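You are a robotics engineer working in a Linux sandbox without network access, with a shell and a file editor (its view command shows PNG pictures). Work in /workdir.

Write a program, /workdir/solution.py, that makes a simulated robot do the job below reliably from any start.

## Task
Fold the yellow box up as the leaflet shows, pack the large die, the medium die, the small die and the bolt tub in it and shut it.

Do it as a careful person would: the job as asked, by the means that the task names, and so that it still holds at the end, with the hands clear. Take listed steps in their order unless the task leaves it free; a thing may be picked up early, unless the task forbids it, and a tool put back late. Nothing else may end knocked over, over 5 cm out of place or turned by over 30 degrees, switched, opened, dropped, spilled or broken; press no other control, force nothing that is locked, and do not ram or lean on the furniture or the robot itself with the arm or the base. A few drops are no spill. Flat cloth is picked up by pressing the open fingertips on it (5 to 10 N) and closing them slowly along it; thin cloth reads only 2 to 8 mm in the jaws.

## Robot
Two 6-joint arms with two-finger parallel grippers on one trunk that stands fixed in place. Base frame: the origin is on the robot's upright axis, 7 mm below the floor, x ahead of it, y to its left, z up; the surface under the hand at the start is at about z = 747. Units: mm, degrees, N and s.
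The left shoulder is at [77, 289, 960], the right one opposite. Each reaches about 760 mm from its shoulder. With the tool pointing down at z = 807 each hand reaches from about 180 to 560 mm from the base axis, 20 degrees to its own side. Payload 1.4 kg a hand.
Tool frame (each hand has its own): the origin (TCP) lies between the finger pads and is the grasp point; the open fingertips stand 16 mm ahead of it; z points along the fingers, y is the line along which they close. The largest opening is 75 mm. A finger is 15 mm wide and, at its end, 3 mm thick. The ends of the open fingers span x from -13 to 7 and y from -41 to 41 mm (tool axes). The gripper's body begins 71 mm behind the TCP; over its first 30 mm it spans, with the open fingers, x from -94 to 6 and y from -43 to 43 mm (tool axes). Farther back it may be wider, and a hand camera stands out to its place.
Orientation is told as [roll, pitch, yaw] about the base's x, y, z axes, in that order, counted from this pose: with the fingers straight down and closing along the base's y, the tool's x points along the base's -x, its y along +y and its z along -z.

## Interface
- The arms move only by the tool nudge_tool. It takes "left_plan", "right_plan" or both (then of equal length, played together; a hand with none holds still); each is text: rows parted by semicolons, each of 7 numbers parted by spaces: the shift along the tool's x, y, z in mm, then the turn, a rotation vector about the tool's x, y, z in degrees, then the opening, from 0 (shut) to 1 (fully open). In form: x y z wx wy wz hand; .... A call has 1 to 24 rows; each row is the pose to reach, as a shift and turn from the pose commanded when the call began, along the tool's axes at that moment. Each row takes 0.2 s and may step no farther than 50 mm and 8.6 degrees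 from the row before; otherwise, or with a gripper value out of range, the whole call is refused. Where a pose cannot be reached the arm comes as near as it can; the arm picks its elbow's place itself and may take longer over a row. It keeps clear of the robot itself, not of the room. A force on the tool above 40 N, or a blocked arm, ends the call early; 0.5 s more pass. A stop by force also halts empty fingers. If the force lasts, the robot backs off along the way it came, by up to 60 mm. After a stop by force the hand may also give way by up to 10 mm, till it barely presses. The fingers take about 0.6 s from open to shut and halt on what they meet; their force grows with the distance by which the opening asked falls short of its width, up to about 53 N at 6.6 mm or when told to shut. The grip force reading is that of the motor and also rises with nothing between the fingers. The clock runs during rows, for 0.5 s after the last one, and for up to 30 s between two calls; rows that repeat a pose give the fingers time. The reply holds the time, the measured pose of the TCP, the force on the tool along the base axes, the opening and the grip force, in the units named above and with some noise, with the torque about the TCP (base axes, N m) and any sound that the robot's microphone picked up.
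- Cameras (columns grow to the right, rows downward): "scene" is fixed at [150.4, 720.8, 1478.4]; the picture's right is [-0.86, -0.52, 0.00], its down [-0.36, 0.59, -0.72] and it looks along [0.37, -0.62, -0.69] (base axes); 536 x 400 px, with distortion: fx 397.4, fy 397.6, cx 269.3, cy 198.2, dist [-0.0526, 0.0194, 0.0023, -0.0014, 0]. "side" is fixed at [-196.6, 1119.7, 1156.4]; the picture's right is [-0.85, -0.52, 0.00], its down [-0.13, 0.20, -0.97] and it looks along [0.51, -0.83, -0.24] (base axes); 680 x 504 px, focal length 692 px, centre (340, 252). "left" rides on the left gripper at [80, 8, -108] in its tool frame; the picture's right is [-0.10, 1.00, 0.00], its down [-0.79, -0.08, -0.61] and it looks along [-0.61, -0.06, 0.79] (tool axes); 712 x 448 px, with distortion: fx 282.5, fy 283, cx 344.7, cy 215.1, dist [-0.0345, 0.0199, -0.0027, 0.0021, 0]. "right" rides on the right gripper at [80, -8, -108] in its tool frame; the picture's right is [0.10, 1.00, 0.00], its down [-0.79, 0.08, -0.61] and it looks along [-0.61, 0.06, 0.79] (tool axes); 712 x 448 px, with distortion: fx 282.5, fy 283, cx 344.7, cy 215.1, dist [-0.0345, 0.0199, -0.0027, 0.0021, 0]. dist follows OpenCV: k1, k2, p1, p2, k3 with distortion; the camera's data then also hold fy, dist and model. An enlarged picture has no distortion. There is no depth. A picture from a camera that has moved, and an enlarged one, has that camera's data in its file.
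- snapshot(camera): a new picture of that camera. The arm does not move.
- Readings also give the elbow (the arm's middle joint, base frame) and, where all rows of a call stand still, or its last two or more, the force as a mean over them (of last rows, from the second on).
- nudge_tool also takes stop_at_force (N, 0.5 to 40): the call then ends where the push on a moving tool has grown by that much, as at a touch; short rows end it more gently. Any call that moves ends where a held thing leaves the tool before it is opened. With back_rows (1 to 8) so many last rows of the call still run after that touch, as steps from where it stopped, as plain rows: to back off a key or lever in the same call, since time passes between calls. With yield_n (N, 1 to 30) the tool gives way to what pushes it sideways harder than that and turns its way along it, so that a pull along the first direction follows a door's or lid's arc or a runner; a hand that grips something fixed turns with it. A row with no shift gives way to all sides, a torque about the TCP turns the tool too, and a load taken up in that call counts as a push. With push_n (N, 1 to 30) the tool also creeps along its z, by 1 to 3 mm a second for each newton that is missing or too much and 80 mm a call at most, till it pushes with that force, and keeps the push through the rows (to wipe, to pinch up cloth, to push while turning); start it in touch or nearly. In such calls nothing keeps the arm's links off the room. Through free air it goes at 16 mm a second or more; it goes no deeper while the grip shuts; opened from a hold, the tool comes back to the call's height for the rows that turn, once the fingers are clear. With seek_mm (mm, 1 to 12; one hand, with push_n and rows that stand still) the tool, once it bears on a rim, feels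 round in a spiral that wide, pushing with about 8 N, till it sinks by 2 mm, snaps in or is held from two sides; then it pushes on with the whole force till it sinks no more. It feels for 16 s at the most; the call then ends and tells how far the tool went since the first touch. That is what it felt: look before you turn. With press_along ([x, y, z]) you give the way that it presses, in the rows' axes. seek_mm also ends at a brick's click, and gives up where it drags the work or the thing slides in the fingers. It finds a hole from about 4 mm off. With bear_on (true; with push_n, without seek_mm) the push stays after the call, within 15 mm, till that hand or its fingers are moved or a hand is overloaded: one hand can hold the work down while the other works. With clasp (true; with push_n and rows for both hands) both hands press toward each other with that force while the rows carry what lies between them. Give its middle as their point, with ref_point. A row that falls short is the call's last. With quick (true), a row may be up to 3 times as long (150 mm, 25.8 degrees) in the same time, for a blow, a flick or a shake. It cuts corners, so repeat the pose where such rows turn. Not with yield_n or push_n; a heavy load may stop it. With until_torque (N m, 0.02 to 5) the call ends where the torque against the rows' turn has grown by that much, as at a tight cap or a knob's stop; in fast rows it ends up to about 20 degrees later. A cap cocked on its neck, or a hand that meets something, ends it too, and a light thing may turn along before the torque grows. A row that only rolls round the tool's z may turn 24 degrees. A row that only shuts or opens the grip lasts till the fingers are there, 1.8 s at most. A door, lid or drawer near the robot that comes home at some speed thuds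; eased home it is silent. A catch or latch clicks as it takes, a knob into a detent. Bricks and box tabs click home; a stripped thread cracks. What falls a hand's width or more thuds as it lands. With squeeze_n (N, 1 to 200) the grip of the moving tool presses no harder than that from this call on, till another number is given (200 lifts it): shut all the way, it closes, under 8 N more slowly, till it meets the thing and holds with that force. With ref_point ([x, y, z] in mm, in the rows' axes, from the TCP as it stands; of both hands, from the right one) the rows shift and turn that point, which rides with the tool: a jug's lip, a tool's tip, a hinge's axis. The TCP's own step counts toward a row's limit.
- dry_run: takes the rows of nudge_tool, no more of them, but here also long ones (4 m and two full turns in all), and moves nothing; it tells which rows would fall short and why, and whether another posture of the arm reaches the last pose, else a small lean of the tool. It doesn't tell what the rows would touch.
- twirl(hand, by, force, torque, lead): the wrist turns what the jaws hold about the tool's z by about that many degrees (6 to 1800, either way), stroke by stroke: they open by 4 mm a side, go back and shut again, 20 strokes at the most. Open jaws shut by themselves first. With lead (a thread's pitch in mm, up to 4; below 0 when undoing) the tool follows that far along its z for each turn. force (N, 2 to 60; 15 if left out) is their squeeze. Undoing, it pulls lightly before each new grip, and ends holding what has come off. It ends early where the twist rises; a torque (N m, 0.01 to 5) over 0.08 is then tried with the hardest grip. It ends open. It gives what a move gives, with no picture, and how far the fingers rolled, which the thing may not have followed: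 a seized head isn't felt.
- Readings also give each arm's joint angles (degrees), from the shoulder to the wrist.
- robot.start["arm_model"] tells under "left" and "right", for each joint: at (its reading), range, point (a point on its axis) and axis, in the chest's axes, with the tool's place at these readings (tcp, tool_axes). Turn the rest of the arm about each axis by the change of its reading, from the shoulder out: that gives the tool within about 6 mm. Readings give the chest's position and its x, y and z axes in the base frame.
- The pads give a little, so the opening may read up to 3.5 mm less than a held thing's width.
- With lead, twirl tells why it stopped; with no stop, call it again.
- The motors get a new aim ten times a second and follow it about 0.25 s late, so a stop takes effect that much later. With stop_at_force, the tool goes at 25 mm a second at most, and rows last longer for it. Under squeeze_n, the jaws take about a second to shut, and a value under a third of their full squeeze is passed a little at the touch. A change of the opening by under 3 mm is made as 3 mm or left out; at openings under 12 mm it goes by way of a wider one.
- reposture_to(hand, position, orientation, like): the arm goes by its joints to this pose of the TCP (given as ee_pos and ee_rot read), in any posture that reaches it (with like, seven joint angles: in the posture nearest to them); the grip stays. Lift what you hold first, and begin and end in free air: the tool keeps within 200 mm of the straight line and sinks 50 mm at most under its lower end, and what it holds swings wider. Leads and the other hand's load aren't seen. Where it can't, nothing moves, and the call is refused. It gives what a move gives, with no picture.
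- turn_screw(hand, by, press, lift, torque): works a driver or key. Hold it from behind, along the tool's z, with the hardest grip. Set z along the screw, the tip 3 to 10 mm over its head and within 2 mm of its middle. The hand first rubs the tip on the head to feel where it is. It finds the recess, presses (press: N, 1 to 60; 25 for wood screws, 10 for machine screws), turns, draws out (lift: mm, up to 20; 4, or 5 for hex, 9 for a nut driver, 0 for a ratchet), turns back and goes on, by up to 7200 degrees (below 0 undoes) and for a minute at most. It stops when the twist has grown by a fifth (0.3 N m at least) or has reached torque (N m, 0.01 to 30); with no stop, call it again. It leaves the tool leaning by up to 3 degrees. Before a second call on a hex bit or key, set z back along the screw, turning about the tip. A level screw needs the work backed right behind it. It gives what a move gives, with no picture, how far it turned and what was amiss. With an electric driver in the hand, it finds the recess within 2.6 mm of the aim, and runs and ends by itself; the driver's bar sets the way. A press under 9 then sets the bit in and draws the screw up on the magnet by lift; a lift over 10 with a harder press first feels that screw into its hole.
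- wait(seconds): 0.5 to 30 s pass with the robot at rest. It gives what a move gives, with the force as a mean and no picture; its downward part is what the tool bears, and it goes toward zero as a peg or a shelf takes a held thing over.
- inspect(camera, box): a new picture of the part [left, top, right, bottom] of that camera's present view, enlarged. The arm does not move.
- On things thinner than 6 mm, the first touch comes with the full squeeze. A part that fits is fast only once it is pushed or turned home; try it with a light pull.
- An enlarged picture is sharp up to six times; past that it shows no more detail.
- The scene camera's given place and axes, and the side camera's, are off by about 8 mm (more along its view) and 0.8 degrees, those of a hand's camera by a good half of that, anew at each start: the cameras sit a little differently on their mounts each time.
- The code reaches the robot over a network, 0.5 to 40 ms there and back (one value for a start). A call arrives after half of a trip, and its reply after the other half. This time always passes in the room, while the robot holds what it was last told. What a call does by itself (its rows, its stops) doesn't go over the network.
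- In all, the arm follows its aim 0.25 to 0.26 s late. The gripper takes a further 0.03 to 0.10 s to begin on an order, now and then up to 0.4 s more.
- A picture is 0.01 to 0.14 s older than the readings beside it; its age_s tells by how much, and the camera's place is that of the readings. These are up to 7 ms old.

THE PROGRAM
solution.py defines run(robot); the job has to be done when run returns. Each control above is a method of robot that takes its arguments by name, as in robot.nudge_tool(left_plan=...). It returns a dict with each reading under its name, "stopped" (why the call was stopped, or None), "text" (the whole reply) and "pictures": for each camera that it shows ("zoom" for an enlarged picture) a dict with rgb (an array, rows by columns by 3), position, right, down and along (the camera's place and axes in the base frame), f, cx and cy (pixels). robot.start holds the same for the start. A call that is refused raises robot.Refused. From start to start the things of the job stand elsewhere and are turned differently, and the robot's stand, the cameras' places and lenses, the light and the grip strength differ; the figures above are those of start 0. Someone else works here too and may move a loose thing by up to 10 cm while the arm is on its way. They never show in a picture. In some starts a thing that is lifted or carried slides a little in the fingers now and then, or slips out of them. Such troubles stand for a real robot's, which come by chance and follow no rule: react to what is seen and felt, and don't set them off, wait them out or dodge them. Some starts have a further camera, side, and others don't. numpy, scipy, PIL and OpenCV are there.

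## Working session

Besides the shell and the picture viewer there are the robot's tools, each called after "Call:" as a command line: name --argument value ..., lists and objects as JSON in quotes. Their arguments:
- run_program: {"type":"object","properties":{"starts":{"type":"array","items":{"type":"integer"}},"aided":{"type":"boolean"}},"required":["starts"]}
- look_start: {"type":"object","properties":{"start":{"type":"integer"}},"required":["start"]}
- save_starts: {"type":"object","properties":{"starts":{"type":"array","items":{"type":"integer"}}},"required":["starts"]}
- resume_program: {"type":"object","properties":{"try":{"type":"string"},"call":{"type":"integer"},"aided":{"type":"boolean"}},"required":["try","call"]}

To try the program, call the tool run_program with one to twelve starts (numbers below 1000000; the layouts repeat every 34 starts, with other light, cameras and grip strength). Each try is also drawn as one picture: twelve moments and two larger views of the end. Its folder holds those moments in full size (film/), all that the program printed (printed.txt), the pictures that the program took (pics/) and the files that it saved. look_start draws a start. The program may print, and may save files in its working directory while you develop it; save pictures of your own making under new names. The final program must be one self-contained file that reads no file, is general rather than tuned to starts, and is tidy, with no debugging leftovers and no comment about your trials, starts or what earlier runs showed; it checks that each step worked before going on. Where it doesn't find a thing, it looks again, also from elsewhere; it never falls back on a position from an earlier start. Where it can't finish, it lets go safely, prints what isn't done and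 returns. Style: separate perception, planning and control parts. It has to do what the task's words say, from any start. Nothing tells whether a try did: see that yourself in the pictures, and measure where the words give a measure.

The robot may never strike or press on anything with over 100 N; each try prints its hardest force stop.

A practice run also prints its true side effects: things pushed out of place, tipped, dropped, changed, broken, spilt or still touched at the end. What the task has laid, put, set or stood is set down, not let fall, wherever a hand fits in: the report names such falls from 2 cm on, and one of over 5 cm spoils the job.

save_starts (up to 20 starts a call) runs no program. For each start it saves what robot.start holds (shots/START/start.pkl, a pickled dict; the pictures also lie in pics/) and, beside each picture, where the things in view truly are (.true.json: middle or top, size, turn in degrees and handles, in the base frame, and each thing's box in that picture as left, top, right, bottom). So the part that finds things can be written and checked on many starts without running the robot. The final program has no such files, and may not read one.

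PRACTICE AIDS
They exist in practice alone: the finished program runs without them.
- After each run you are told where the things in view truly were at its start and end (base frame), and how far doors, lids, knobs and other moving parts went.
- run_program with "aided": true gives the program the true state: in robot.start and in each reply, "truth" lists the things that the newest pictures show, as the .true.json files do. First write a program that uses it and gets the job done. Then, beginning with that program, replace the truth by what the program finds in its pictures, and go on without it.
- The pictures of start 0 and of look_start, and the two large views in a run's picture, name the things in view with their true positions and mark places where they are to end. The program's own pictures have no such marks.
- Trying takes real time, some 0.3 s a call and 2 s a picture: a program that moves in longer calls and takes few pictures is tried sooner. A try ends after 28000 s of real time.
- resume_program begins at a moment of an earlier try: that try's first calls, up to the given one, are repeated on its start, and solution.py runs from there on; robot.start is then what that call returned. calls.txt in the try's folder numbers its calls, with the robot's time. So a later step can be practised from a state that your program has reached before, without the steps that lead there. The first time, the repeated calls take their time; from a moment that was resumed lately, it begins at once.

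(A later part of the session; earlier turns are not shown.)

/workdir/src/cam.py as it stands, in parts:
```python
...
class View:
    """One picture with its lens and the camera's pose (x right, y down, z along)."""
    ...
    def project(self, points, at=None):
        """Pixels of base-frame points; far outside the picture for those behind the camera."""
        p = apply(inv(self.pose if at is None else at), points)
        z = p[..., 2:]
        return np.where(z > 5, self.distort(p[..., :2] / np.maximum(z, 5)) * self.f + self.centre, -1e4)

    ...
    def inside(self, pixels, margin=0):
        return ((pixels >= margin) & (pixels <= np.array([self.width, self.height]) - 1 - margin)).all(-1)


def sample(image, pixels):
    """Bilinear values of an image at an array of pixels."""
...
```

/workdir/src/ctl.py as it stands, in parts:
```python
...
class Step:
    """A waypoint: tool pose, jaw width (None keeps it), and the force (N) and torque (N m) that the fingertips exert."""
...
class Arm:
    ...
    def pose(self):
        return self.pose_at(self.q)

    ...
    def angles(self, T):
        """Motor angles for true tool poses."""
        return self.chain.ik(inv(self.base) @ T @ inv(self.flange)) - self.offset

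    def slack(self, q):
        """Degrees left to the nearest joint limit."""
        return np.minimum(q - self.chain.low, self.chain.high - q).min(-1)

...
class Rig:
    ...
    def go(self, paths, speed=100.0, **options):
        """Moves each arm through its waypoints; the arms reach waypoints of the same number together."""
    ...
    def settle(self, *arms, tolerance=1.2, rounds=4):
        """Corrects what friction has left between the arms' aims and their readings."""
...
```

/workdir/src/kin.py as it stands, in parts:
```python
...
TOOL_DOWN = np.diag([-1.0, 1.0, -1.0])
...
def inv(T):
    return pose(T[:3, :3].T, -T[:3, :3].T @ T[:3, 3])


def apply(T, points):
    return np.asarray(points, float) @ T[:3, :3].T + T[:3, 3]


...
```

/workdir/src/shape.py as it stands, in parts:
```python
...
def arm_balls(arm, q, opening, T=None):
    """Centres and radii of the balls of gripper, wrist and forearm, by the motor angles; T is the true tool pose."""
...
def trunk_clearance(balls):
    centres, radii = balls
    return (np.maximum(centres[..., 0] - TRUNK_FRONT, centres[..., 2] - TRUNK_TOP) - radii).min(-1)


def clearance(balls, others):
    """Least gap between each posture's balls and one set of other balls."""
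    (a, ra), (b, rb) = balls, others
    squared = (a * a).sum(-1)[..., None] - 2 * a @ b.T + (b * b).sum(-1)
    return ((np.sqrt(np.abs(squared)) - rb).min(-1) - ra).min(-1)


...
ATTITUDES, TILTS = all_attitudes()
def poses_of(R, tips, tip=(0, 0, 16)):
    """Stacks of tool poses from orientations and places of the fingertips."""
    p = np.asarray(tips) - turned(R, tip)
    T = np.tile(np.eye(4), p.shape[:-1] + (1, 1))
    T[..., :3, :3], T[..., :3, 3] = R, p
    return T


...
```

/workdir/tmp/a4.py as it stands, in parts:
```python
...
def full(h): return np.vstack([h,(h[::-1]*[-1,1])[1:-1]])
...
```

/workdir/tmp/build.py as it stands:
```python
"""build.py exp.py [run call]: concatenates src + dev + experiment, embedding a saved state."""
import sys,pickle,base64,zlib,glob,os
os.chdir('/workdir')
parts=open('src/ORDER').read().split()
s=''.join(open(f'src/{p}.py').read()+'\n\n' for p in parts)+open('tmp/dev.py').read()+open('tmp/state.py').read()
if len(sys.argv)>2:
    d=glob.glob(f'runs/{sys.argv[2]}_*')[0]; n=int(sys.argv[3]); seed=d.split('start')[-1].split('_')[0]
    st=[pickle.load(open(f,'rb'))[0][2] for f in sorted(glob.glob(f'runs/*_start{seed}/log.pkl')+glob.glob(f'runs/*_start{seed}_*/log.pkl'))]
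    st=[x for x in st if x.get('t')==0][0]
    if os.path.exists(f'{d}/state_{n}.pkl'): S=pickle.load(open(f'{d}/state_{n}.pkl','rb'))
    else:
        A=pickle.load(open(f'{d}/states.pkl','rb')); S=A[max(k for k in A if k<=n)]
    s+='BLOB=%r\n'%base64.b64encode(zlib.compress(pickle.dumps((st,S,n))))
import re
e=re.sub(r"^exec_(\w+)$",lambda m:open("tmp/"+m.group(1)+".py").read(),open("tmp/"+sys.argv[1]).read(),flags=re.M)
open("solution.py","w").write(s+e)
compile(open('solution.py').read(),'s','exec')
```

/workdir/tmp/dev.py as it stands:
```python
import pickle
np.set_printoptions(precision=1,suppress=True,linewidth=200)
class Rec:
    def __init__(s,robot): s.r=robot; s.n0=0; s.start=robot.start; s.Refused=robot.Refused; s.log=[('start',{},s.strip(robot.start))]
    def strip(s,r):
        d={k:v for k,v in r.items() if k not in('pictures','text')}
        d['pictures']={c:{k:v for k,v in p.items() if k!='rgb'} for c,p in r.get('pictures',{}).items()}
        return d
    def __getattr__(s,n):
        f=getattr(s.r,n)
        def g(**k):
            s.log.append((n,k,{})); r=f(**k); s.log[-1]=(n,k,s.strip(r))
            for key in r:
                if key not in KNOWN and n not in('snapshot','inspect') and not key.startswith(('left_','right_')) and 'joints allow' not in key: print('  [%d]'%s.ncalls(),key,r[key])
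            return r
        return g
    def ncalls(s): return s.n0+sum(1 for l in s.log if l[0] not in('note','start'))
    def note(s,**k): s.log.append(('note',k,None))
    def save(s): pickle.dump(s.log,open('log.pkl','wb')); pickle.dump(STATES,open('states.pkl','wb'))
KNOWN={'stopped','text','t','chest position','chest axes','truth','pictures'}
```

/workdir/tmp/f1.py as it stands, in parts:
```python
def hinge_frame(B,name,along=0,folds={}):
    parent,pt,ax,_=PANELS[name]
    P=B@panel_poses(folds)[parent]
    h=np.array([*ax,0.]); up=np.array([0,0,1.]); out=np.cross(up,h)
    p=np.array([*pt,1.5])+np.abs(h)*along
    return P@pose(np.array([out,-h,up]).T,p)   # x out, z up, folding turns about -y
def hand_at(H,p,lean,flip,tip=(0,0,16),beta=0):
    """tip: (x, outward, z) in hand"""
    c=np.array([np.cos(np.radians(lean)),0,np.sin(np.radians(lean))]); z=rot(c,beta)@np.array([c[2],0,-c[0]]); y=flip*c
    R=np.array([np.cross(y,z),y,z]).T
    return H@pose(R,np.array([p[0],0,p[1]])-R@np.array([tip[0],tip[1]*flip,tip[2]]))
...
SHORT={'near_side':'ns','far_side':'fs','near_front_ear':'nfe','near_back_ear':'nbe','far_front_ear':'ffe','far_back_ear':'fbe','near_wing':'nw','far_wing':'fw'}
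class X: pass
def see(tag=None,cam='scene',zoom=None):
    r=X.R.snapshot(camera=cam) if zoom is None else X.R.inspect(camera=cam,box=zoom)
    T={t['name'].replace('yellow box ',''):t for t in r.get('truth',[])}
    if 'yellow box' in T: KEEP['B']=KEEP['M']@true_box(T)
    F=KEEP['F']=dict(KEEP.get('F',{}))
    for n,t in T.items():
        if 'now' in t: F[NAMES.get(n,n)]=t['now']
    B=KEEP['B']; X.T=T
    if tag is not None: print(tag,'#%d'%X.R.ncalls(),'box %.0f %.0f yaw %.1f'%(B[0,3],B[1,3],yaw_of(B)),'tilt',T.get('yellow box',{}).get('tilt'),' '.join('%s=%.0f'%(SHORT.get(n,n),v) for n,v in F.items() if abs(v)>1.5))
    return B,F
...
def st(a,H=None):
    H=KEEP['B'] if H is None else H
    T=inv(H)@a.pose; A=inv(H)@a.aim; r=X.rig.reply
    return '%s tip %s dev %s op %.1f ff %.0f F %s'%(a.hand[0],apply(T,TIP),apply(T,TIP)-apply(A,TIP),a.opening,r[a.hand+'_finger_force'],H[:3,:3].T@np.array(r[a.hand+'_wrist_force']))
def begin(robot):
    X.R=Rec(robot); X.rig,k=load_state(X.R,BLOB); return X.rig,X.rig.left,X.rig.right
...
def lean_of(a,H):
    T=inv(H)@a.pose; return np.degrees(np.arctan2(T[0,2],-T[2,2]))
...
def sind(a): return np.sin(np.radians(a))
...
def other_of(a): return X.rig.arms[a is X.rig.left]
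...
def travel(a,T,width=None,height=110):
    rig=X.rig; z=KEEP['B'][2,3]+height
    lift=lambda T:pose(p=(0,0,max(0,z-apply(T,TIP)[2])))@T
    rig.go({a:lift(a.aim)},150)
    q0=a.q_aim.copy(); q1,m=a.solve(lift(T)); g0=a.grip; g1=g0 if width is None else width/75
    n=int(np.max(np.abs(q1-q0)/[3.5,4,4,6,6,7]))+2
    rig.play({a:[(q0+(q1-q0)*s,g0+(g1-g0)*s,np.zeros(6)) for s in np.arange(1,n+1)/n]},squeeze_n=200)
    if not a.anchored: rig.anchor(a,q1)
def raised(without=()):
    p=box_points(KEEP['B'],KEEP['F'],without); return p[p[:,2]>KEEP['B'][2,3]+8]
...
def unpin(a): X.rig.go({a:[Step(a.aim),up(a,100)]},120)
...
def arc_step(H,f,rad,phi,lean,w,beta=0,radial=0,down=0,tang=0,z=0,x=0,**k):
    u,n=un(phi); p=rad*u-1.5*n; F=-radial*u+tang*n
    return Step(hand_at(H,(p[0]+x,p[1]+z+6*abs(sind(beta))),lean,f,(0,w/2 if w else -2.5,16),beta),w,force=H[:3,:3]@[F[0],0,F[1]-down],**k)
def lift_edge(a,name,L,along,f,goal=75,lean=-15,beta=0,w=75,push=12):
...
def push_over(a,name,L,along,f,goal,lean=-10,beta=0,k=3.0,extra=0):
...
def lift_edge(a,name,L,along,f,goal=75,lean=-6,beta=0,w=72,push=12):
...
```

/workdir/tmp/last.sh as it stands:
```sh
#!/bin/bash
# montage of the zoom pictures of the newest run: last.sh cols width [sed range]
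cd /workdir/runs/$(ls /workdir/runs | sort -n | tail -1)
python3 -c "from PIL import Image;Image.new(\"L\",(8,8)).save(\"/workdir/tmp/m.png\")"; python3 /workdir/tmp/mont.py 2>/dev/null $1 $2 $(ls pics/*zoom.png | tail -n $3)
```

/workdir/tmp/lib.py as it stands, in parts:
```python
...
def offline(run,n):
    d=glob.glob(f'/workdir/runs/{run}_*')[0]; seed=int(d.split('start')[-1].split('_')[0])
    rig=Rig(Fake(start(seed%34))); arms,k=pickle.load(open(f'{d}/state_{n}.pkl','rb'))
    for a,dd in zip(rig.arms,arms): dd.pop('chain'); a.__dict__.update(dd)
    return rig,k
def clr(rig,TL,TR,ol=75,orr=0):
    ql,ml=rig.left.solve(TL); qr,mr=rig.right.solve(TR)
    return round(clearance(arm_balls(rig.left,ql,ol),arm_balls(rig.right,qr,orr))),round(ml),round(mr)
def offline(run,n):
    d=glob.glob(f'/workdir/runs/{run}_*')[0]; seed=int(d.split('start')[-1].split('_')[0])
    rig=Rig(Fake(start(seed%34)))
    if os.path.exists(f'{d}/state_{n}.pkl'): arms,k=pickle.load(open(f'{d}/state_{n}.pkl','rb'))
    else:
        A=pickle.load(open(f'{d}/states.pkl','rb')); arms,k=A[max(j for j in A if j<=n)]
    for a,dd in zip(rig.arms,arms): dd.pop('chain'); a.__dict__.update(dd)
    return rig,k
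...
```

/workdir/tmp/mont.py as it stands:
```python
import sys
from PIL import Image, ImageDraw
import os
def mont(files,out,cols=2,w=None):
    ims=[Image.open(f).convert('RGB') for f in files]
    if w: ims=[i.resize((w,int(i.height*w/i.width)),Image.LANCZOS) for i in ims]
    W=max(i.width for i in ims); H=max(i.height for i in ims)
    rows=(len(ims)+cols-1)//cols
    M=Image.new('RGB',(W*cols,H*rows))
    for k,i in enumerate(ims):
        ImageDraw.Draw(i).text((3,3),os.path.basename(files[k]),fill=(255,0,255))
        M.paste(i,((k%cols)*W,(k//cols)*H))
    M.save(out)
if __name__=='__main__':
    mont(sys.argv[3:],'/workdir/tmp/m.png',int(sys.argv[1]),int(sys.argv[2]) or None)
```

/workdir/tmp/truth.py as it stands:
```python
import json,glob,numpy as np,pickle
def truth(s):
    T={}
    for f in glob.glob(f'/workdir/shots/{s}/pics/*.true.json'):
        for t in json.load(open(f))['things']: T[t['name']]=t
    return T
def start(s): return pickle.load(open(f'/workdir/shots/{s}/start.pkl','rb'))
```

View /workdir/tmp/m.png

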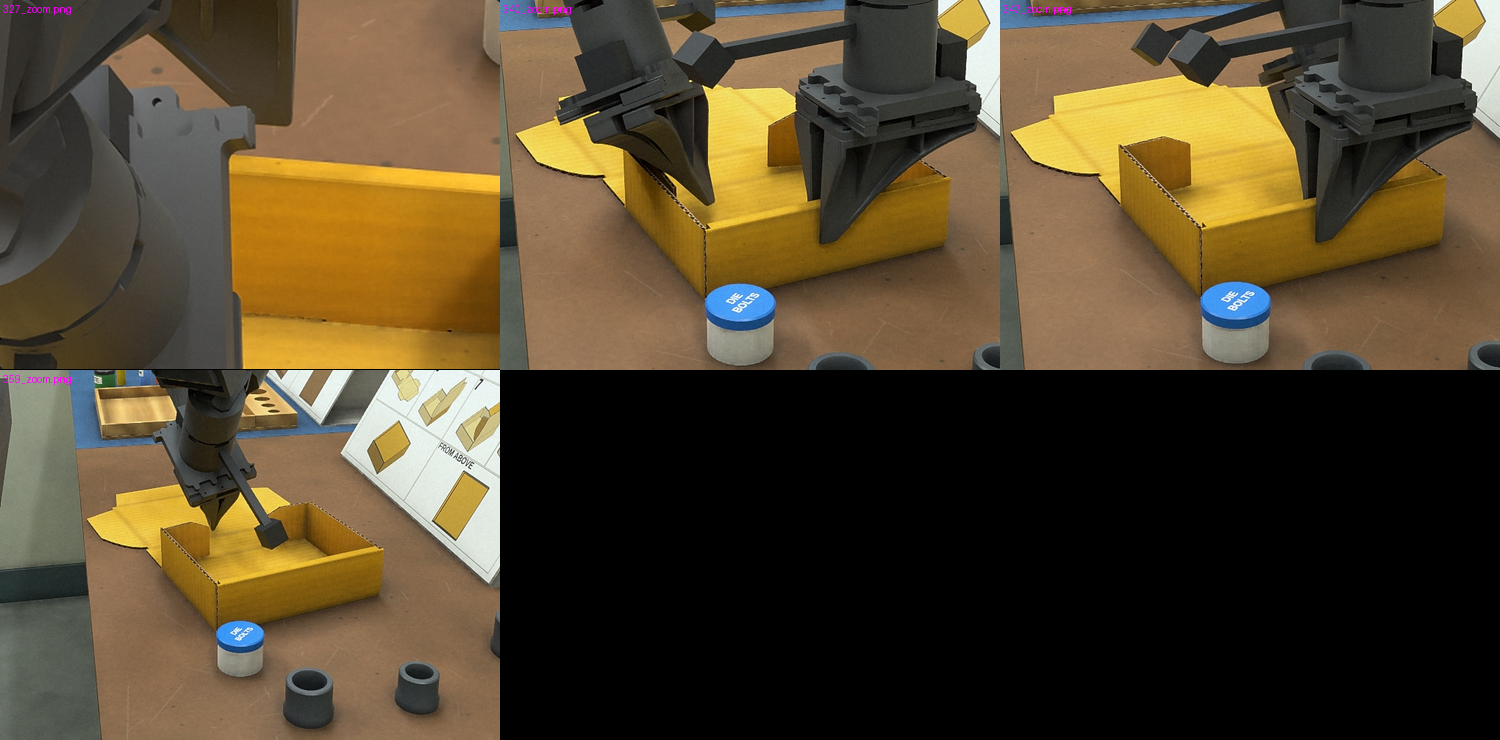

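```bash
cd /workdir/tmp && cat > c1.py <<'EOF'
from lib import *
rig,k=offline('075',308); L,R=rig.arms; B=k['B']; KEEP.update(k); X.rig=rig
def work(name,along,f,beta,L_=40.1):
    H=hinge_frame(B,name,along); return arc_step(H,f,L_+8,0,-6,72,beta).T
T=work('near_wing',205,-1,0)
for z in (100,60,30,10,0): print(z,clr(rig,pose(p=(0,0,z))@T,R.aim))
for name,alongs in (('near_wing',(180,205,222)),('far_wing',(180,205,222)),('flap',(-40,0,40))):
  for f in(1,-1):
    best=[]
    for along in alongs:
      for beta in (-30,-15,0,15,30):
        T=work(name,along,f,beta); q=L.angles(T)
        if L.slack(q)<6: continue
        bl=arm_balls(L,q,72)
        for p in [(0,135),(-60,135),(60,135),(0,110),(60,180),(-60,180)]:
            P=poses_of(ATTITUDES,apply(B,(*p,3))); qr=R.angles(P); ok=(R.slack(qr)>8)&(qr[:,2]>45)
            if not ok.any(): continue
            br=arm_balls(R,qr[ok],0); g=(cKDTree(raised()).query(br[0])[0]-br[1]).min(1)
            c=clearance(br,bl)-1000*(g<8); best.append((round(c.max()),along,beta,p,int(TILTS[ok][c.argmax()])))
    print(name,f,[max([b for b in best if abs(b[2])==bb],default=None) for bb in(0,15,30)])
EOF
python3 c1.py
```

```text
100 (-3, 0, 0)
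60 (-19, 0, 0)
30 (-15, 0, 0)
10 (-11, 0, 0)
0 (-2, 0, 0)
near_wing 1 [None, (129, 222, 15, (60, 135), 40), (131, 222, 30, (60, 135), 40)]
near_wing -1 [(68, 222, 0, (60, 135), 40), (77, 222, 15, (60, 135), 40), (93, 222, 30, (60, 135), 40)]
far_wing 1 [(122, 222, 0, (-60, 135), 40), (131, 222, -15, (-60, 135), 40), (135, 222, -30, (-60, 135), 40)]
far_wing -1 [(137, 222, 0, (-60, 135), 40), (140, 222, -15, (-60, 135), 40), (140, 222, -30, (-60, 135), 40)]
flap 1 [(125, 40, 0, (-60, 135), 40), (126, 40, 15, (-60, 135), 40), (125, 40, 30, (-60, 135), 40)]
flap -1 [None, None, None]
```

```bash
cd /workdir && cat >> tmp/f1.py <<'EOF'

def pin2(a,ps,works,force=22):
    rig=X.rig; B=KEEP['B']; o=other_of(a); c,r=arm_balls(o,o.angles(np.array(works)),72); bl=(c.reshape(-1,3),np.tile(r,len(c)))
    best=(-1e9,)
    for p in ps:
        P=poses_of(ATTITUDES,apply(B,(*p,3))); qr=a.angles(P); ok=(a.slack(qr)>8)&(qr[:,2]>45)&(a.slack(a.angles(pose(p=(0,0,110))@P))>4)
        br=arm_balls(a,qr[ok],0); g=(cKDTree(raised()).query(br[0])[0]-br[1]).min(1)
        c=np.minimum(clearance(br,bl),80)-1000*(g<8)-TILTS[ok]/4-1000*(trunk_clearance(br)<15)
        if c.max()>best[0]: best=(c.max(),p,P[ok][c.argmax()])
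    T=best[2]; T=pose(p=(0,0,6*abs(T[2,0])))@T
    travel(a,T,0); rig.go({a:pose(p=(0,0,15))@T},120); rig.settle(a,tolerance=3)
    rig.go({a:[Step(T),Step(T,force=(0,0,-force))]},25); print('  pin',best[:2],st(a))
def park(a):
    travel(a,pose(TOOL_DOWN,(330,420 if a.hand=='left' else -420,900)))
def works(name,along,f,L=40.1):
    H=hinge_frame(KEEP['B'],name,along); return [pose(p=(0,0,z))@T for z in (0,100) for T in(arc_step(H,f,L+8,0,-6,72).T,arc_step(H,f,L+12,0,-10,0).T,arc_step(H,f,L,170,-10,0).T)]
EOF
cat > tmp/e17.py <<'EOF'
exec_f1
def run(robot):
    rig,L,a=begin(robot)
    try:
        B,F=see('start'); ps=[(x,135) for x in(-60,0,60)]
        pin2(a,ps,works('near_wing',218,-1))
        lift_edge(L,'near_wing',40.1,218,-1)
        push_over(L,'near_wing',40.1,218,-1,178,k=2.5,extra=4)
        park(L); unpin(a); pin2(a,[(-40,130),(0,135)],works('far_wing',218,1)+works('flap',20,1))
        lift_edge(L,'far_wing',40.1,218,1)
        push_over(L,'far_wing',40.1,218,1,178,lean=0,k=2.5,extra=8)
        lift_edge(L,'flap',40,0,1)
    finally: X.R.save()
EOF
python3 tmp/build.py e17.py 075 300
```

```text
(no output)
```

Call:
resume_program --try "075_start10" --call 300 --aided true

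```text
start 10: the program crashed; ended at 484 s after 15 calls; force stops 1, the hardest at 40 N; side effects: die box lid is still touched; die box right back ear is still touched; picture: runs/076_start10/film.png
truly, at the start (base frame, mm): yellow box middle [433.0, 79.0, 733.0], turned 8.0 degrees; large die middle [606.0, -165.0, 748.0], turned -45.0 degrees; yellow box inside top [433.0, 81.0, 734.0], turned 8.0 degrees; medium die middle [403.0, -212.0, 746.0], turned 47.0 degrees; small die middle [490.0, -215.0, 745.0], turned 85.0 degrees; bolt tub middle [366.0, -135.0, 747.0], turned 47.0 degrees; yellow box left side middle [324.0, 64.0, 733.0], turned to 0.0 degrees (shut 90.0, open 0.0); yellow box left front ear middle [337.0, -32.0, 733.0], turned to -0.0 degrees (shut 90.0, open 0.0); yellow box left back ear middle [311.0, 159.0, 733.0], turned to 0.0 degrees (shut 90.0, open 0.0); yellow box front wall middle [446.0, -15.0, 733.0], turned to -0.0 degrees (shut 90.0, open 0.0); yellow box wall top middle [450.0, -43.0, 733.0], turned to -0.0 degrees (shut 90.0, open 0.0); yellow box back wall middle [420.0, 174.0, 733.0], turned to -0.0 degrees (shut 90.0, open 0.0); yellow box inner wall middle [454.0, -69.0, 733.0], turned to 0.0 degrees (shut 90.0, open 0.0); yellow box left lid wing middle [309.0, 253.0, 733.0], turned to 0.0 degrees (shut 90.0, open 0.0); yellow box lid middle [408.0, 264.0, 733.0], turned to -0.0 degrees (shut 90.0, open 0.0); yellow box right side middle [543.0, 94.0, 733.0], turned to 0.0 degrees (shut 90.0, open 0.0)
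truly, at the end (base frame, mm): yellow box middle [425.0, 16.0, 733.0], turned 12.0 degrees; large die middle [606.0, -165.0, 748.0], turned -45.0 degrees; yellow box inside top [425.0, 18.0, 734.0], turned 12.0 degrees; medium die middle [403.0, -212.0, 746.0], turned 47.0 degrees; small die middle [490.0, -215.0, 745.0], turned 85.0 degrees; bolt tub middle [366.0, -136.0, 747.0], turned 45.0 degrees; yellow box right back ear middle [469.0, 101.0, 757.0], turned to 78.2 degrees (shut 90.0, open 0.0); yellow box back wall middle [405.0, 110.0, 733.0], turned to -0.1 degrees (shut 90.0, open 0.0); yellow box right lid wing middle [483.0, 222.0, 733.0], turned to 0.3 degrees (shut 90.0, open 0.0); yellow box lid middle [386.0, 198.0, 733.0], turned to 0.1 degrees (shut 90.0, open 0.0); yellow box left lid wing middle [288.0, 180.0, 733.0], turned to 0.1 degrees (shut 90.0, open 0.0); yellow box right side middle [510.0, 35.0, 757.0], turned to 89.2 degrees (shut 90.0, open 0.0); yellow box left back ear middle [322.0, 92.0, 757.0], turned to 4.4 degrees (shut 90.0, open 0.0); yellow box lid flap middle [368.0, 283.0, 733.0], turned to 1.1 degrees (shut 90.0, open 0.0); yellow box left side middle [340.0, -2.0, 757.0], turned to 89.3 degrees (shut 90.0, open 0.0); yellow box inner wall middle [439.0, -47.0, 758.0], turned to 92.8 degrees (shut 90.0, open 0.0)
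truly, parts that move: yellow box left side turns from 90 (shut) to 0 (open) degrees: 0 at the start, 0 to 89.4 on the way, 89.3 at the end; yellow box left front ear turns from 90 (shut) to 0 (open) degrees: -0 at the start, -0 to 89.6 on the way, 89.6 at the end; yellow box left back ear turns from 90 (shut) to 0 (open) degrees: 0 at the start, 0 to 26.1 on the way, 4.4 at the end; yellow box front wall turns from 90 (shut) to 0 (open) degrees: -0 at the start, -0 to 90 on the way, 89.4 at the end; yellow box wall top turns from 90 (shut) to 0 (open) degrees: -0 at the start, -0 to 89.4 on the way, 86.3 at the end; yellow box back wall turns from 90 (shut) to 0 (open) degrees: -0 at the start, -2.4 to -0 on the way, -0.1 at the end; yellow box inner wall turns from 90 (shut) to 0 (open) degrees: 0 at the start, 0 to 92.9 on the way, 92.8 at the end; yellow box left lid wing turns from 90 (shut) to 0 (open) degrees: 0 at the start, 0 to 0.1 on the way, 0.1 at the end
start #301 box 416 11 yaw 11.6 tilt 0 inner=93 top=86 front=89 nfe=90 nbe=85 ns=89 fs=89 fbe=76 ffe=90
  [302] stops so far 1, the hardest at 40 N
  [303] stops so far 1, the hardest at 40 N
  [304] stops so far 1, the hardest at 40 N
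  [305] stops so far 1, the hardest at 40 N
  [306] stops so far 1, the hardest at 40 N
  [307] stops so far 1, the hardest at 40 N
  [308] stops so far 1, the hardest at 40 N
  [309] stops so far 1, the hardest at 40 N
  pin (np.float64(17.01348927109521), (60, 135)) r tip [ 50.6 141.7  -3.2] dev [-9.4  6.6 -9. ] op 0.0 ff 43 F [-2.1 -2.5 23. ]
  [310] stops so far 1, the hardest at 40 N
  [311] stops so far 1, the hardest at 40 N
  [312] stops so far 1, the hardest at 40 N
  [313] stops so far 1, the hardest at 40 N
  [314] stops so far 1, the hardest at 40 N
  [315] left hand out of reach, approached as far as the arm can row 5 (row 5: the arm would meet the robot's body; short by 4.0 mm and 1.0 degrees)
  [315] stops so far 1, the hardest at 40 N
Traceback (most recent call last):
  File "solution.py", line 1033, in run
    lift_edge(L,'near_wing',40.1,218,-1)
    ~~~~~~~~~^^^^^^^^^^^^^^^^^^^^^^^^^^^
  File "solution.py", line 1006, in lift_edge
    rig.go({a:[P(L+8,0,z=-1.5),P(L+8,0,down=7,z=-1.5)]},25)
    ~~~~~~^^^^^^^^^^^^^^^^^^^^^^^^^^^^^^^^^^^^^^^^^^^^^^^^^
  File "solution.py", line 622, in go
    return self.play(targets, **options)
           ~~~~~~~~~^^^^^^^^^^^^^^^^^^^^
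  File "solution.py", line 632, in play
    return self.send(rows, **options)
           ~~~~~~~~~^^^^^^^^^^^^^^^^^
  File "solution.py", line 735, in _send2
    r=_send(self,*a,**k)
  File "solution.py", line 597, in send
    raise Unreachable(stopped + str(short))
<run_path>.Unreachable: ["left hand out of reach, approached as far as the arm can: row 5 (row 5: the arm would meet the robot's body; short by 4.0 mm and 1.0 degrees)"]
```

```bash
cd /workdir/tmp && cat truth.py mont.py; cat > c2.py <<'EOF'
from lib import *
ims=[]
for s in range(34):
    st=start(s); T=truth(s); z=T['yellow box']['foot_top_z'][0]; v=View(st['pictures']['scene'])
    xs=np.arange(900,50,-3.6); ys=np.arange(720,-360,-3.6)
    g=np.stack([*np.meshgrid(xs,ys,indexing='ij'),np.full((len(xs),len(ys)),z)],-1); p=v.project(g); im=(sample(v.rgb,p)*v.inside(p)[...,None]).astype(np.uint8)
    uv=lambda x,y:(int((720-y)/3.6),int((900-x)/3.6))
    for y in(300,-300): cv2.circle(im,uv(60,y),int(530/3.6),(255,0,0),1)
    cv2.putText(im,'%d'%s,(3,18),0,.6,(0,255,255),2); ims.append(im)
ims+=[ims[0]*0]*2
save(np.vstack([np.hstack(ims[i:i+6]) for i in range(0,36,6)]))
EOF
python3 c2.py
```

```text
import json,glob,numpy as np,pickle
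def truth(s):
    T={}
    for f in glob.glob(f'/workdir/shots/{s}/pics/*.true.json'):
        for t in json.load(open(f))['things']: T[t['name']]=t
    return T
def start(s): return pickle.load(open(f'/workdir/shots/{s}/start.pkl','rb'))
import sys
from PIL import Image, ImageDraw
import os
def mont(files,out,cols=2,w=None):
    ims=[Image.open(f).convert('RGB') for f in files]
    if w: ims=[i.resize((w,int(i.height*w/i.width)),Image.LANCZOS) for i in ims]
    W=max(i.width for i in ims); H=max(i.height for i in ims)
    rows=(len(ims)+cols-1)//cols
    M=Image.new('RGB',(W*cols,H*rows))
    for k,i in enumerate(ims):
        ImageDraw.Draw(i).text((3,3),os.path.basename(files[k]),fill=(255,0,255))
        M.paste(i,((k%cols)*W,(k//cols)*H))
    M.save(out)
if __name__=='__main__':
    mont(sys.argv[3:],'/workdir/tmp/m.png',int(sys.argv[1]),int(sys.argv[2]) or None)
```

View /workdir/tmp/m.png

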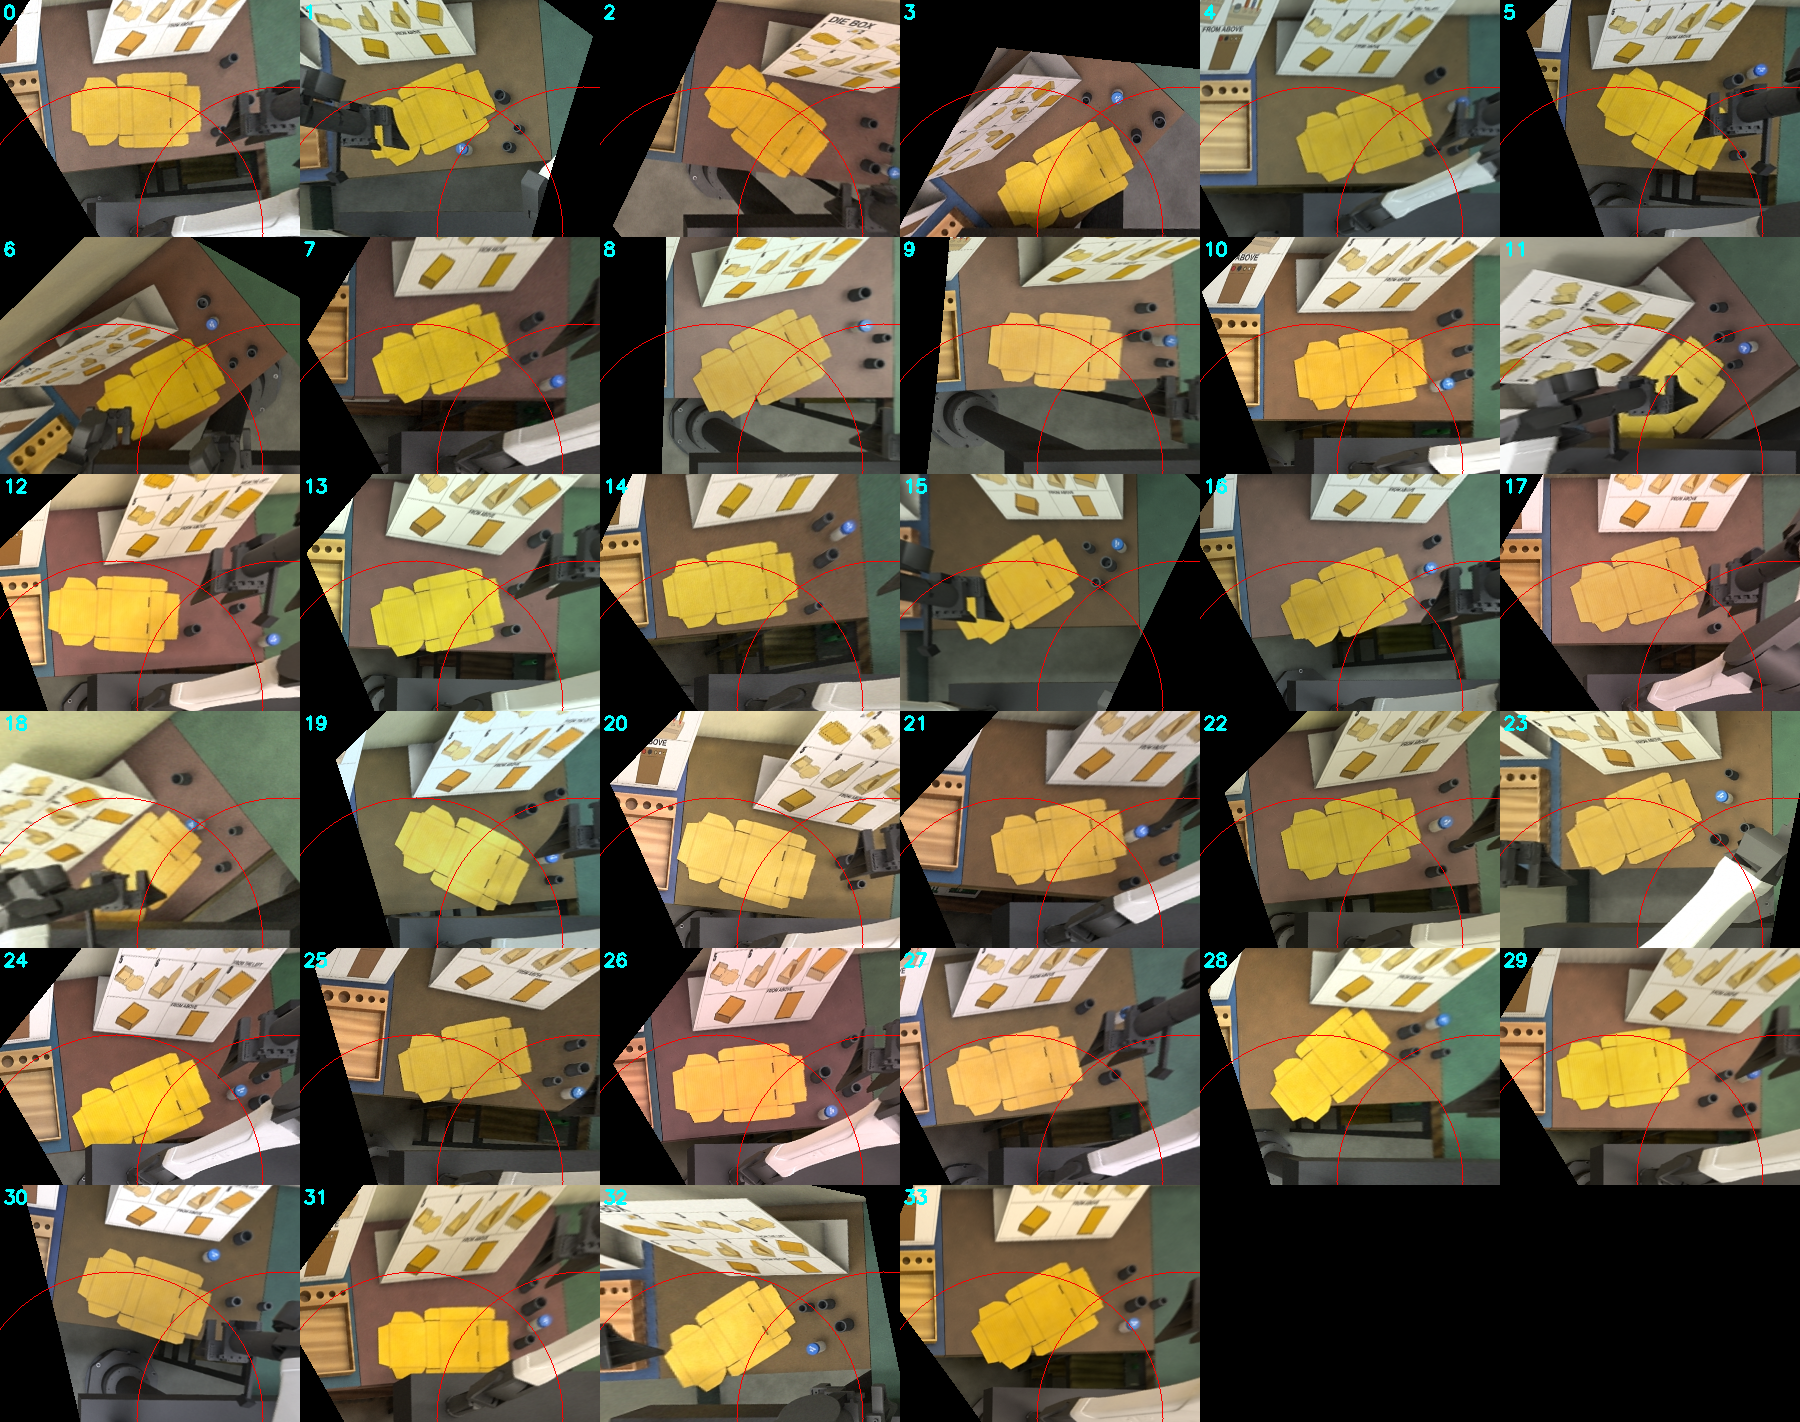

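```bash
cd /workdir && cat >> tmp/f1.py <<'EOF'

def pinch2(a,name,L,along,f,roll=30,press=20,squeeze=12,beta=0,l0=-8,l1=4):
    rig=X.rig; H=hinge_frame(KEEP['B'],name,along); zb=6*abs(sind(beta))
    def P(x,z,lean,w,side,down=0,radial=0,width=None,**k):
        return Step(hand_at(H,(x,z+zb),lean,f,(0,side*w/2,16),beta),w if width is None else width,force=H[:3,:3]@[-radial,0,-down],at=np.array([0,f*side*w/2,16]),**k)
    travel(a,P(L+7,0,l0,75,1).T,75)
    rig.go({a:P(L+7,8,l0,75,1)},100); rig.settle(a,tolerance=2,rounds=2)
    rig.go({a:[P(L+7,-1.5,l0,75,1),P(L+7,-1.5,l0,75,1,4),P(L-4,-1.5,l0,75,1,4,4),P(L-4,-1.5,l0,75,1,4),P(L-4,-1.5,l0,75,1,press)]},25)
    see('  butted '+st(a,H))
    n=int((75-L-5)/3.2); ws=75-3.2*np.arange(1,n+1); path=[]
    for w,l in zip(ws,np.linspace(l0,l1,n)): path+=[P(L-4-w/2,0,l,w,0,press)]*2
    rig.go({a:path},100,squeeze_n=squeeze); w=a.opening; see('  closed '+st(a,H))
    x=apply(inv(H)@a.pose,(0,-f*w/2,16))[0]
    rig.go({a:[P(x,1.5,l1,w,-1,press,width=w-8),P(x,1.5,roll,w,-1,press,width=w-12)]},60); see('  rolled '+st(a,H))
    rig.go({a:P(x,1.5,roll/2,w,-1,press/3,width=w-8)},80); rig.go({a:[P(x,1.5,roll/2,w+k,-1) for k in (5,10,15)]+[P(x,25,0,w+15,-1)]},80,squeeze_n=200); see('  lifted')
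EOF
cat > tmp/e17.py <<'EOF'
exec_f1
def run(robot):
    rig,L,a=begin(robot)
    try:
        B,F=see('start'); park(a); unpin(L)
        for n in list(F):
            if 'wing' not in n: HIDE.add(n)
        HIDE.difference_update(('flap','lid','back'))
        pinch2(L,'near_wing',40.1,200,-1)
        pinch2(L,'far_wing',40.1,200,1)
        pinch2(L,'flap',40,0,1)
    finally: X.R.save()
EOF
sed -i 's/for n,v in F.items() if abs(v)>1.5))/for n,v in F.items() if abs(v)>1.5 and n not in HIDE))/; s/^class X: pass/class X: pass\nHIDE=set()/' tmp/f1.py
sed -i "s/^KNOWN={/KNOWN={'stops so far',/" tmp/dev.py
python3 tmp/build.py e17.py 074 274
```

```text
(no output)
```

Call:
resume_program --try "074_start10" --call 274 --aided true

```text
start 10: the program ran to its end; ended at 495 s after 45 calls; force stops 0; side effects: none; picture: runs/077_start10/film.png
truly, at the start (base frame, mm): yellow box middle [433.0, 79.0, 733.0], turned 8.0 degrees; large die middle [606.0, -165.0, 748.0], turned -45.0 degrees; yellow box inside top [433.0, 81.0, 734.0], turned 8.0 degrees; medium die middle [403.0, -212.0, 746.0], turned 47.0 degrees; small die middle [490.0, -215.0, 745.0], turned 85.0 degrees; bolt tub middle [366.0, -135.0, 747.0], turned 47.0 degrees; yellow box left side middle [324.0, 64.0, 733.0], turned to 0.0 degrees (shut 90.0, open 0.0); yellow box left front ear middle [337.0, -32.0, 733.0], turned to -0.0 degrees (shut 90.0, open 0.0); yellow box left back ear middle [311.0, 159.0, 733.0], turned to 0.0 degrees (shut 90.0, open 0.0); yellow box front wall middle [446.0, -15.0, 733.0], turned to -0.0 degrees (shut 90.0, open 0.0); yellow box wall top middle [450.0, -43.0, 733.0], turned to -0.0 degrees (shut 90.0, open 0.0); yellow box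 back wall middle [420.0, 174.0, 733.0], turned to -0.0 degrees (shut 90.0, open 0.0); yellow box inner wall middle [454.0, -69.0, 733.0], turned to 0.0 degrees (shut 90.0, open 0.0); yellow box left lid wing middle [309.0, 253.0, 733.0], turned to 0.0 degrees (shut 90.0, open 0.0); yellow box lid middle [408.0, 264.0, 733.0], turned to -0.0 degrees (shut 90.0, open 0.0); yellow box right side middle [543.0, 94.0, 733.0], turned to 0.0 degrees (shut 90.0, open 0.0)
truly, at the end (base frame, mm): yellow box middle [403.0, 102.0, 733.0], turned 11.0 degrees; large die middle [606.0, -165.0, 748.0], turned -45.0 degrees; yellow box inside top [403.0, 104.0, 734.0], turned 11.0 degrees; medium die middle [403.0, -212.0, 746.0], turned 47.0 degrees; small die middle [490.0, -215.0, 745.0], turned 85.0 degrees; bolt tub middle [366.0, -136.0, 747.0], turned 45.0 degrees; yellow box lid flap middle [352.0, 369.0, 738.0], turned to 14.9 degrees (shut 90.0, open 0.0); yellow box lid middle [368.0, 285.0, 733.0], turned to 0.0 degrees (shut 90.0, open 0.0); yellow box left lid wing middle [271.0, 269.0, 740.0], turned to 23.8 degrees (shut 90.0, open 0.0); yellow box right lid wing middle [466.0, 307.0, 733.0], turned to 0.1 degrees (shut 90.0, open 0.0); yellow box back wall middle [385.0, 196.0, 733.0], turned to -0.0 degrees (shut 90.0, open 0.0); yellow box left back ear middle [302.0, 180.0, 757.0], turned to 4.2 degrees (shut 90.0, open 0.0); yellow box right back ear middle [449.0, 187.0, 757.0], turned to 76.4 degrees (shut 90.0, open 0.0); yellow box right side middle [488.0, 118.0, 757.0], turned to 89.2 degrees (shut 90.0, open 0.0); yellow box left side middle [318.0, 86.0, 757.0], turned to 89.3 degrees (shut 90.0, open 0.0); caddy middle [451.0, 637.0, 744.0], turned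 -90.0 degrees
truly, parts that move: yellow box left side turns from 90 (shut) to 0 (open) degrees: 0 at the start, 0 to 89.4 on the way, 89.3 at the end; yellow box left front ear turns from 90 (shut) to 0 (open) degrees: -0 at the start, -0 to 89.6 on the way, 89.6 at the end; yellow box left back ear turns from 90 (shut) to 0 (open) degrees: 0 at the start, 0 to 4.2 on the way, 4.2 at the end; yellow box front wall turns from 90 (shut) to 0 (open) degrees: -0 at the start, -0 to 89.4 on the way, 89.4 at the end; yellow box wall top turns from 90 (shut) to 0 (open) degrees: -0 at the start, -0 to 89.3 on the way, 89.3 at the end; yellow box back wall turns from 90 (shut) to 0 (open) degrees: -0 at the start, -0.1 to -0 on the way, -0 at the end; yellow box inner wall turns from 90 (shut) to 0 (open) degrees: 0 at the start, 0 to 89.9 on the way, 89.9 at the end; yellow box left lid wing turns from 90 (shut) to 0 (open) degrees: 0 at the start, 0 to 28.2 on the way, 23.8 at the end
start #275 box 389 99 yaw 12.2 tilt 0 inner=90 top=89 front=89 nfe=90 nbe=4 ns=89 fs=89 fbe=76 ffe=90
  butted l tip [ 2.1  1.5 -2.7] dev [ 3.1  1.5 -6.5] op 75.1 ff 0 F [ 1.4  0.2 10.7] #284 box 395 98 yaw 10.6 tilt 0 
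  closed l tip [-1.4  1.2  0.7] dev [-14.4   1.2   0.7] op 65.9 ff 8 F [ 6.9  2.1 23.2] #286 box 395 98 yaw 10.6 tilt 0 nw=15
  rolled l tip [-9.8  2.  14.5] dev [-4.   2.  -3.5] op 55.9 ff 0 F [ 1.2  1.5 19.1] #288 box 395 97 yaw 10.2 tilt 0 nw=28
  lifted #291 box 395 97 yaw 10.2 tilt 0 nw=24
  butted l tip [ 6.6 -2.1  0.1] dev [ 7.6 -2.1 -3.6] op 74.7 ff 0 F [ 3.8 -0.2 17.4] #298 box 395 97 yaw 10.2 tilt 0 nw=24
  closed l tip [ 4.7 -1.  -0.4] dev [-8.3 -1.  -0.4] op 45.9 ff 0 F [ 3.7 -2.1 20. ] #300 box 395 97 yaw 10.2 tilt 0 nw=24
  rolled l tip [-5.8 -0.6  8.8] dev [-7.5 -0.6 -4.2] op 35.5 ff 0 F [-0.  -0.8 17.8] #302 box 395 97 yaw 10.2 tilt 0 nw=24
  lifted #305 box 395 97 yaw 10.2 tilt 0 nw=24
  butted l tip [ 7.8 -1.6  1.4] dev [ 8.9 -1.6 -2.3] op 72.5 ff 0 F [ 2.4 -3.6 19.7] #312 box 395 97 yaw 10.2 tilt 0 nw=24
  closed l tip [11.8 -1.8  0.8] dev [-1.1 -1.8  0.8] op 59.9 ff 14 F [ 3.8  1.3 23.5] #314 box 395 98 yaw 10.4 tilt 0 flap=6 nw=24
  rolled l tip [ 5.  -1.5 12.8] dev [-2.8 -1.5 -3.6] op 48.8 ff 0 F [-0.   1.  19.3] #316 box 395 97 yaw 10.2 tilt 0 flap=15 nw=24
  lifted #319 box 395 97 yaw 10.2 tilt 0 flap=15 nw=24
```

```bash
cd /workdir && cat > tmp/e17.py <<'EOF'
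exec_f1
def run(robot):
    rig,a,Rr=begin(robot)
    try:
        B,F=see('start'); HIDE.update(n for n in F if n!='far_wing')
        L=40.1; f=1; H=hinge_frame(B,'far_wing',200)
        def P(x,z,lean,w,side,down=0,radial=0,width=None,**k):
            return Step(hand_at(H,(x,z),lean,f,(0,side*w/2,16),0),w if width is None else width,force=H[:3,:3]@[-radial,0,-down],at=np.array([0,f*side*w/2,16]),**k)
        def show():
            see(None,'left',[230,165,460,280]); T=inv(H)@a.pose; r=rig.reply
            print('in',apply(T,(0,-a.opening/2,16))[::2],'out',apply(T,(0,a.opening/2,16))[::2],'lean %.1f op %.1f ff %.0f'%(lean_of(a,H),a.opening,r['left_finger_force']),H[:3,:3].T@r['left_wrist_force'],'tq %.2f'%(H[:3,1]@r['left_torque']),KEEP['F']['far_wing'],X.T['right lid wing']['pivot'])
        show()
        for w,l in zip(75-3.2*np.arange(1,10),np.linspace(-8,4,9)):
            rig.go({a:[P(L-4-w/2,0,l,w,0,20)]},100,squeeze_n=12); show()
    finally: X.R.save()
EOF
python3 tmp/build.py e17.py 077 297
```

```text
(no output)
```

Call:
resume_program --try "077_start10" --call 297 --aided true

```text
start 10: the program ran to its end; ended at 469 s after 20 calls; force stops 0; side effects: die box lid is still touched; picture: runs/078_start10/film.png
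truly, at the start (base frame, mm): yellow box middle [433.0, 79.0, 733.0], turned 8.0 degrees; large die middle [606.0, -165.0, 748.0], turned -45.0 degrees; yellow box inside top [433.0, 81.0, 734.0], turned 8.0 degrees; medium die middle [403.0, -212.0, 746.0], turned 47.0 degrees; small die middle [490.0, -215.0, 745.0], turned 85.0 degrees; bolt tub middle [366.0, -135.0, 747.0], turned 47.0 degrees; yellow box left side middle [324.0, 64.0, 733.0], turned to 0.0 degrees (shut 90.0, open 0.0); yellow box left front ear middle [337.0, -32.0, 733.0], turned to -0.0 degrees (shut 90.0, open 0.0); yellow box left back ear middle [311.0, 159.0, 733.0], turned to 0.0 degrees (shut 90.0, open 0.0); yellow box front wall middle [446.0, -15.0, 733.0], turned to -0.0 degrees (shut 90.0, open 0.0); yellow box wall top middle [450.0, -43.0, 733.0], turned to -0.0 degrees (shut 90.0, open 0.0); yellow box back wall middle [420.0, 174.0, 733.0], turned to -0.0 degrees (shut 90.0, open 0.0); yellow box inner wall middle [454.0, -69.0, 733.0], turned to 0.0 degrees (shut 90.0, open 0.0); yellow box left lid wing middle [309.0, 253.0, 733.0], turned to 0.0 degrees (shut 90.0, open 0.0); yellow box lid middle [408.0, 264.0, 733.0], turned to -0.0 degrees (shut 90.0, open 0.0); yellow box right side middle [543.0, 94.0, 733.0], turned to 0.0 degrees (shut 90.0, open 0.0)
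truly, at the end (base frame, mm): yellow box middle [403.0, 102.0, 733.0], turned 11.0 degrees; large die middle [606.0, -165.0, 748.0], turned -45.0 degrees; yellow box inside top [403.0, 104.0, 734.0], turned 11.0 degrees; medium die middle [403.0, -212.0, 746.0], turned 47.0 degrees; small die middle [490.0, -215.0, 745.0], turned 85.0 degrees; bolt tub middle [366.0, -136.0, 747.0], turned 45.0 degrees; yellow box right lid wing middle [466.0, 307.0, 733.0], turned to 1.0 degrees (shut 90.0, open 0.0); yellow box lid middle [368.0, 285.0, 733.0], turned to 0.0 degrees (shut 90.0, open 0.0); yellow box lid flap middle [352.0, 369.0, 733.0], turned to 0.1 degrees (shut 90.0, open 0.0); yellow box right back ear middle [449.0, 187.0, 757.0], turned to 76.4 degrees (shut 90.0, open 0.0); yellow box back wall middle [385.0, 196.0, 733.0], turned to -0.1 degrees (shut 90.0, open 0.0); yellow box left lid wing middle [271.0, 269.0, 740.0], turned to 23.8 degrees (shut 90.0, open 0.0); yellow box right side middle [489.0, 118.0, 757.0], turned to 89.2 degrees (shut 90.0, open 0.0); yellow box left back ear middle [302.0, 180.0, 757.0], turned to 4.2 degrees (shut 90.0, open 0.0); yellow box left side middle [318.0, 86.0, 757.0], turned to 89.3 degrees (shut 90.0, open 0.0); yellow box inner wall middle [415.0, 39.0, 757.0], turned to 89.9 degrees (shut 90.0, open 0.0)
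truly, parts that move: yellow box left side turns from 90 (shut) to 0 (open) degrees: 0 at the start, 0 to 89.4 on the way, 89.3 at the end; yellow box left front ear turns from 90 (shut) to 0 (open) degrees: -0 at the start, -0 to 89.6 on the way, 89.6 at the end; yellow box left back ear turns from 90 (shut) to 0 (open) degrees: 0 at the start, 0 to 4.2 on the way, 4.2 at the end; yellow box front wall turns from 90 (shut) to 0 (open) degrees: -0 at the start, -0 to 89.4 on the way, 89.4 at the end; yellow box wall top turns from 90 (shut) to 0 (open) degrees: -0 at the start, -0 to 89.3 on the way, 89.3 at the end; yellow box back wall turns from 90 (shut) to 0 (open) degrees: -0 at the start, -0.1 to -0 on the way, -0.1 at the end; yellow box inner wall turns from 90 (shut) to 0 (open) degrees: 0 at the start, 0 to 89.9 on the way, 89.9 at the end; yellow box left lid wing turns from 90 (shut) to 0 (open) degrees: 0 at the start, 0 to 28.2 on the way, 23.8 at the end
start #298 box 395 97 yaw 10.2 tilt 0 inner=90 nw=24 top=89 front=89 nfe=90 nbe=4 ns=89 fs=89 fbe=76 ffe=90
in [-30.6   3.9] out [43.7 -3.7] lean -5.9 op 74.7 ff 0 [ 3.8  0.4 17.2] tq -0.60 0.3 [449.0, 300.0, 733.0]
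in [-23.8   3.4] out [46.8 -4.1] lean -6.0 op 71.0 ff 0 [-4.4  0.6 23.8] tq -0.75 0.3 [449.0, 300.0, 733.0]
in [-21.3   1.6] out [46.6 -2.7] lean -3.6 op 68.1 ff 0 [ 1.  -0.9 16.7] tq -0.56 0.3 [449.0, 300.0, 733.0]
in [-18.1  -0.5] out [46.6 -2.9] lean -2.2 op 64.8 ff 0 [ 1.2 -0.  18.2] tq -0.22 0.3 [449.0, 300.0, 733.0]
in [-19.2  -0.8] out [42.2 -2.6] lean -1.7 op 61.4 ff 0 [ 5.3 -0.3 16.3] tq 0.66 0.3 [449.0, 301.0, 733.0]
in [-19.6  -1.1] out [38.9 -2. ] lean -0.9 op 58.5 ff 0 [ 5.6 -0.1 19.2] tq 0.68 0.3 [449.0, 301.0, 733.0]
in [-18.6  -0.7] out [36.9 -0.5] lean 0.2 op 55.5 ff 2 [ 5.2 -1.3 18.5] tq 0.62 2.0 [449.0, 301.0, 733.0]
in [-18.5  -1. ] out [35.1 -0.2] lean 0.9 op 53.6 ff 12 [ 4.6 -2.7 18.6] tq 0.65 3.3 [449.0, 301.0, 733.0]
in [-18.4  -1.2] out [35.1  1.1] lean 2.4 op 53.6 ff 11 [ 4.1 -0.8 18.5] tq 0.63 5.2 [449.0, 301.0, 733.0]
in [-18.1  -1.2] out [28.   0.9] lean 2.6 op 46.2 ff 0 [ 4.1 -2.1 20.7] tq 0.57 1.0 [449.0, 301.0, 733.0]
```

```bash
cd /workdir && bash tmp/last.sh 3 560 9
```

```text
(no output)
```

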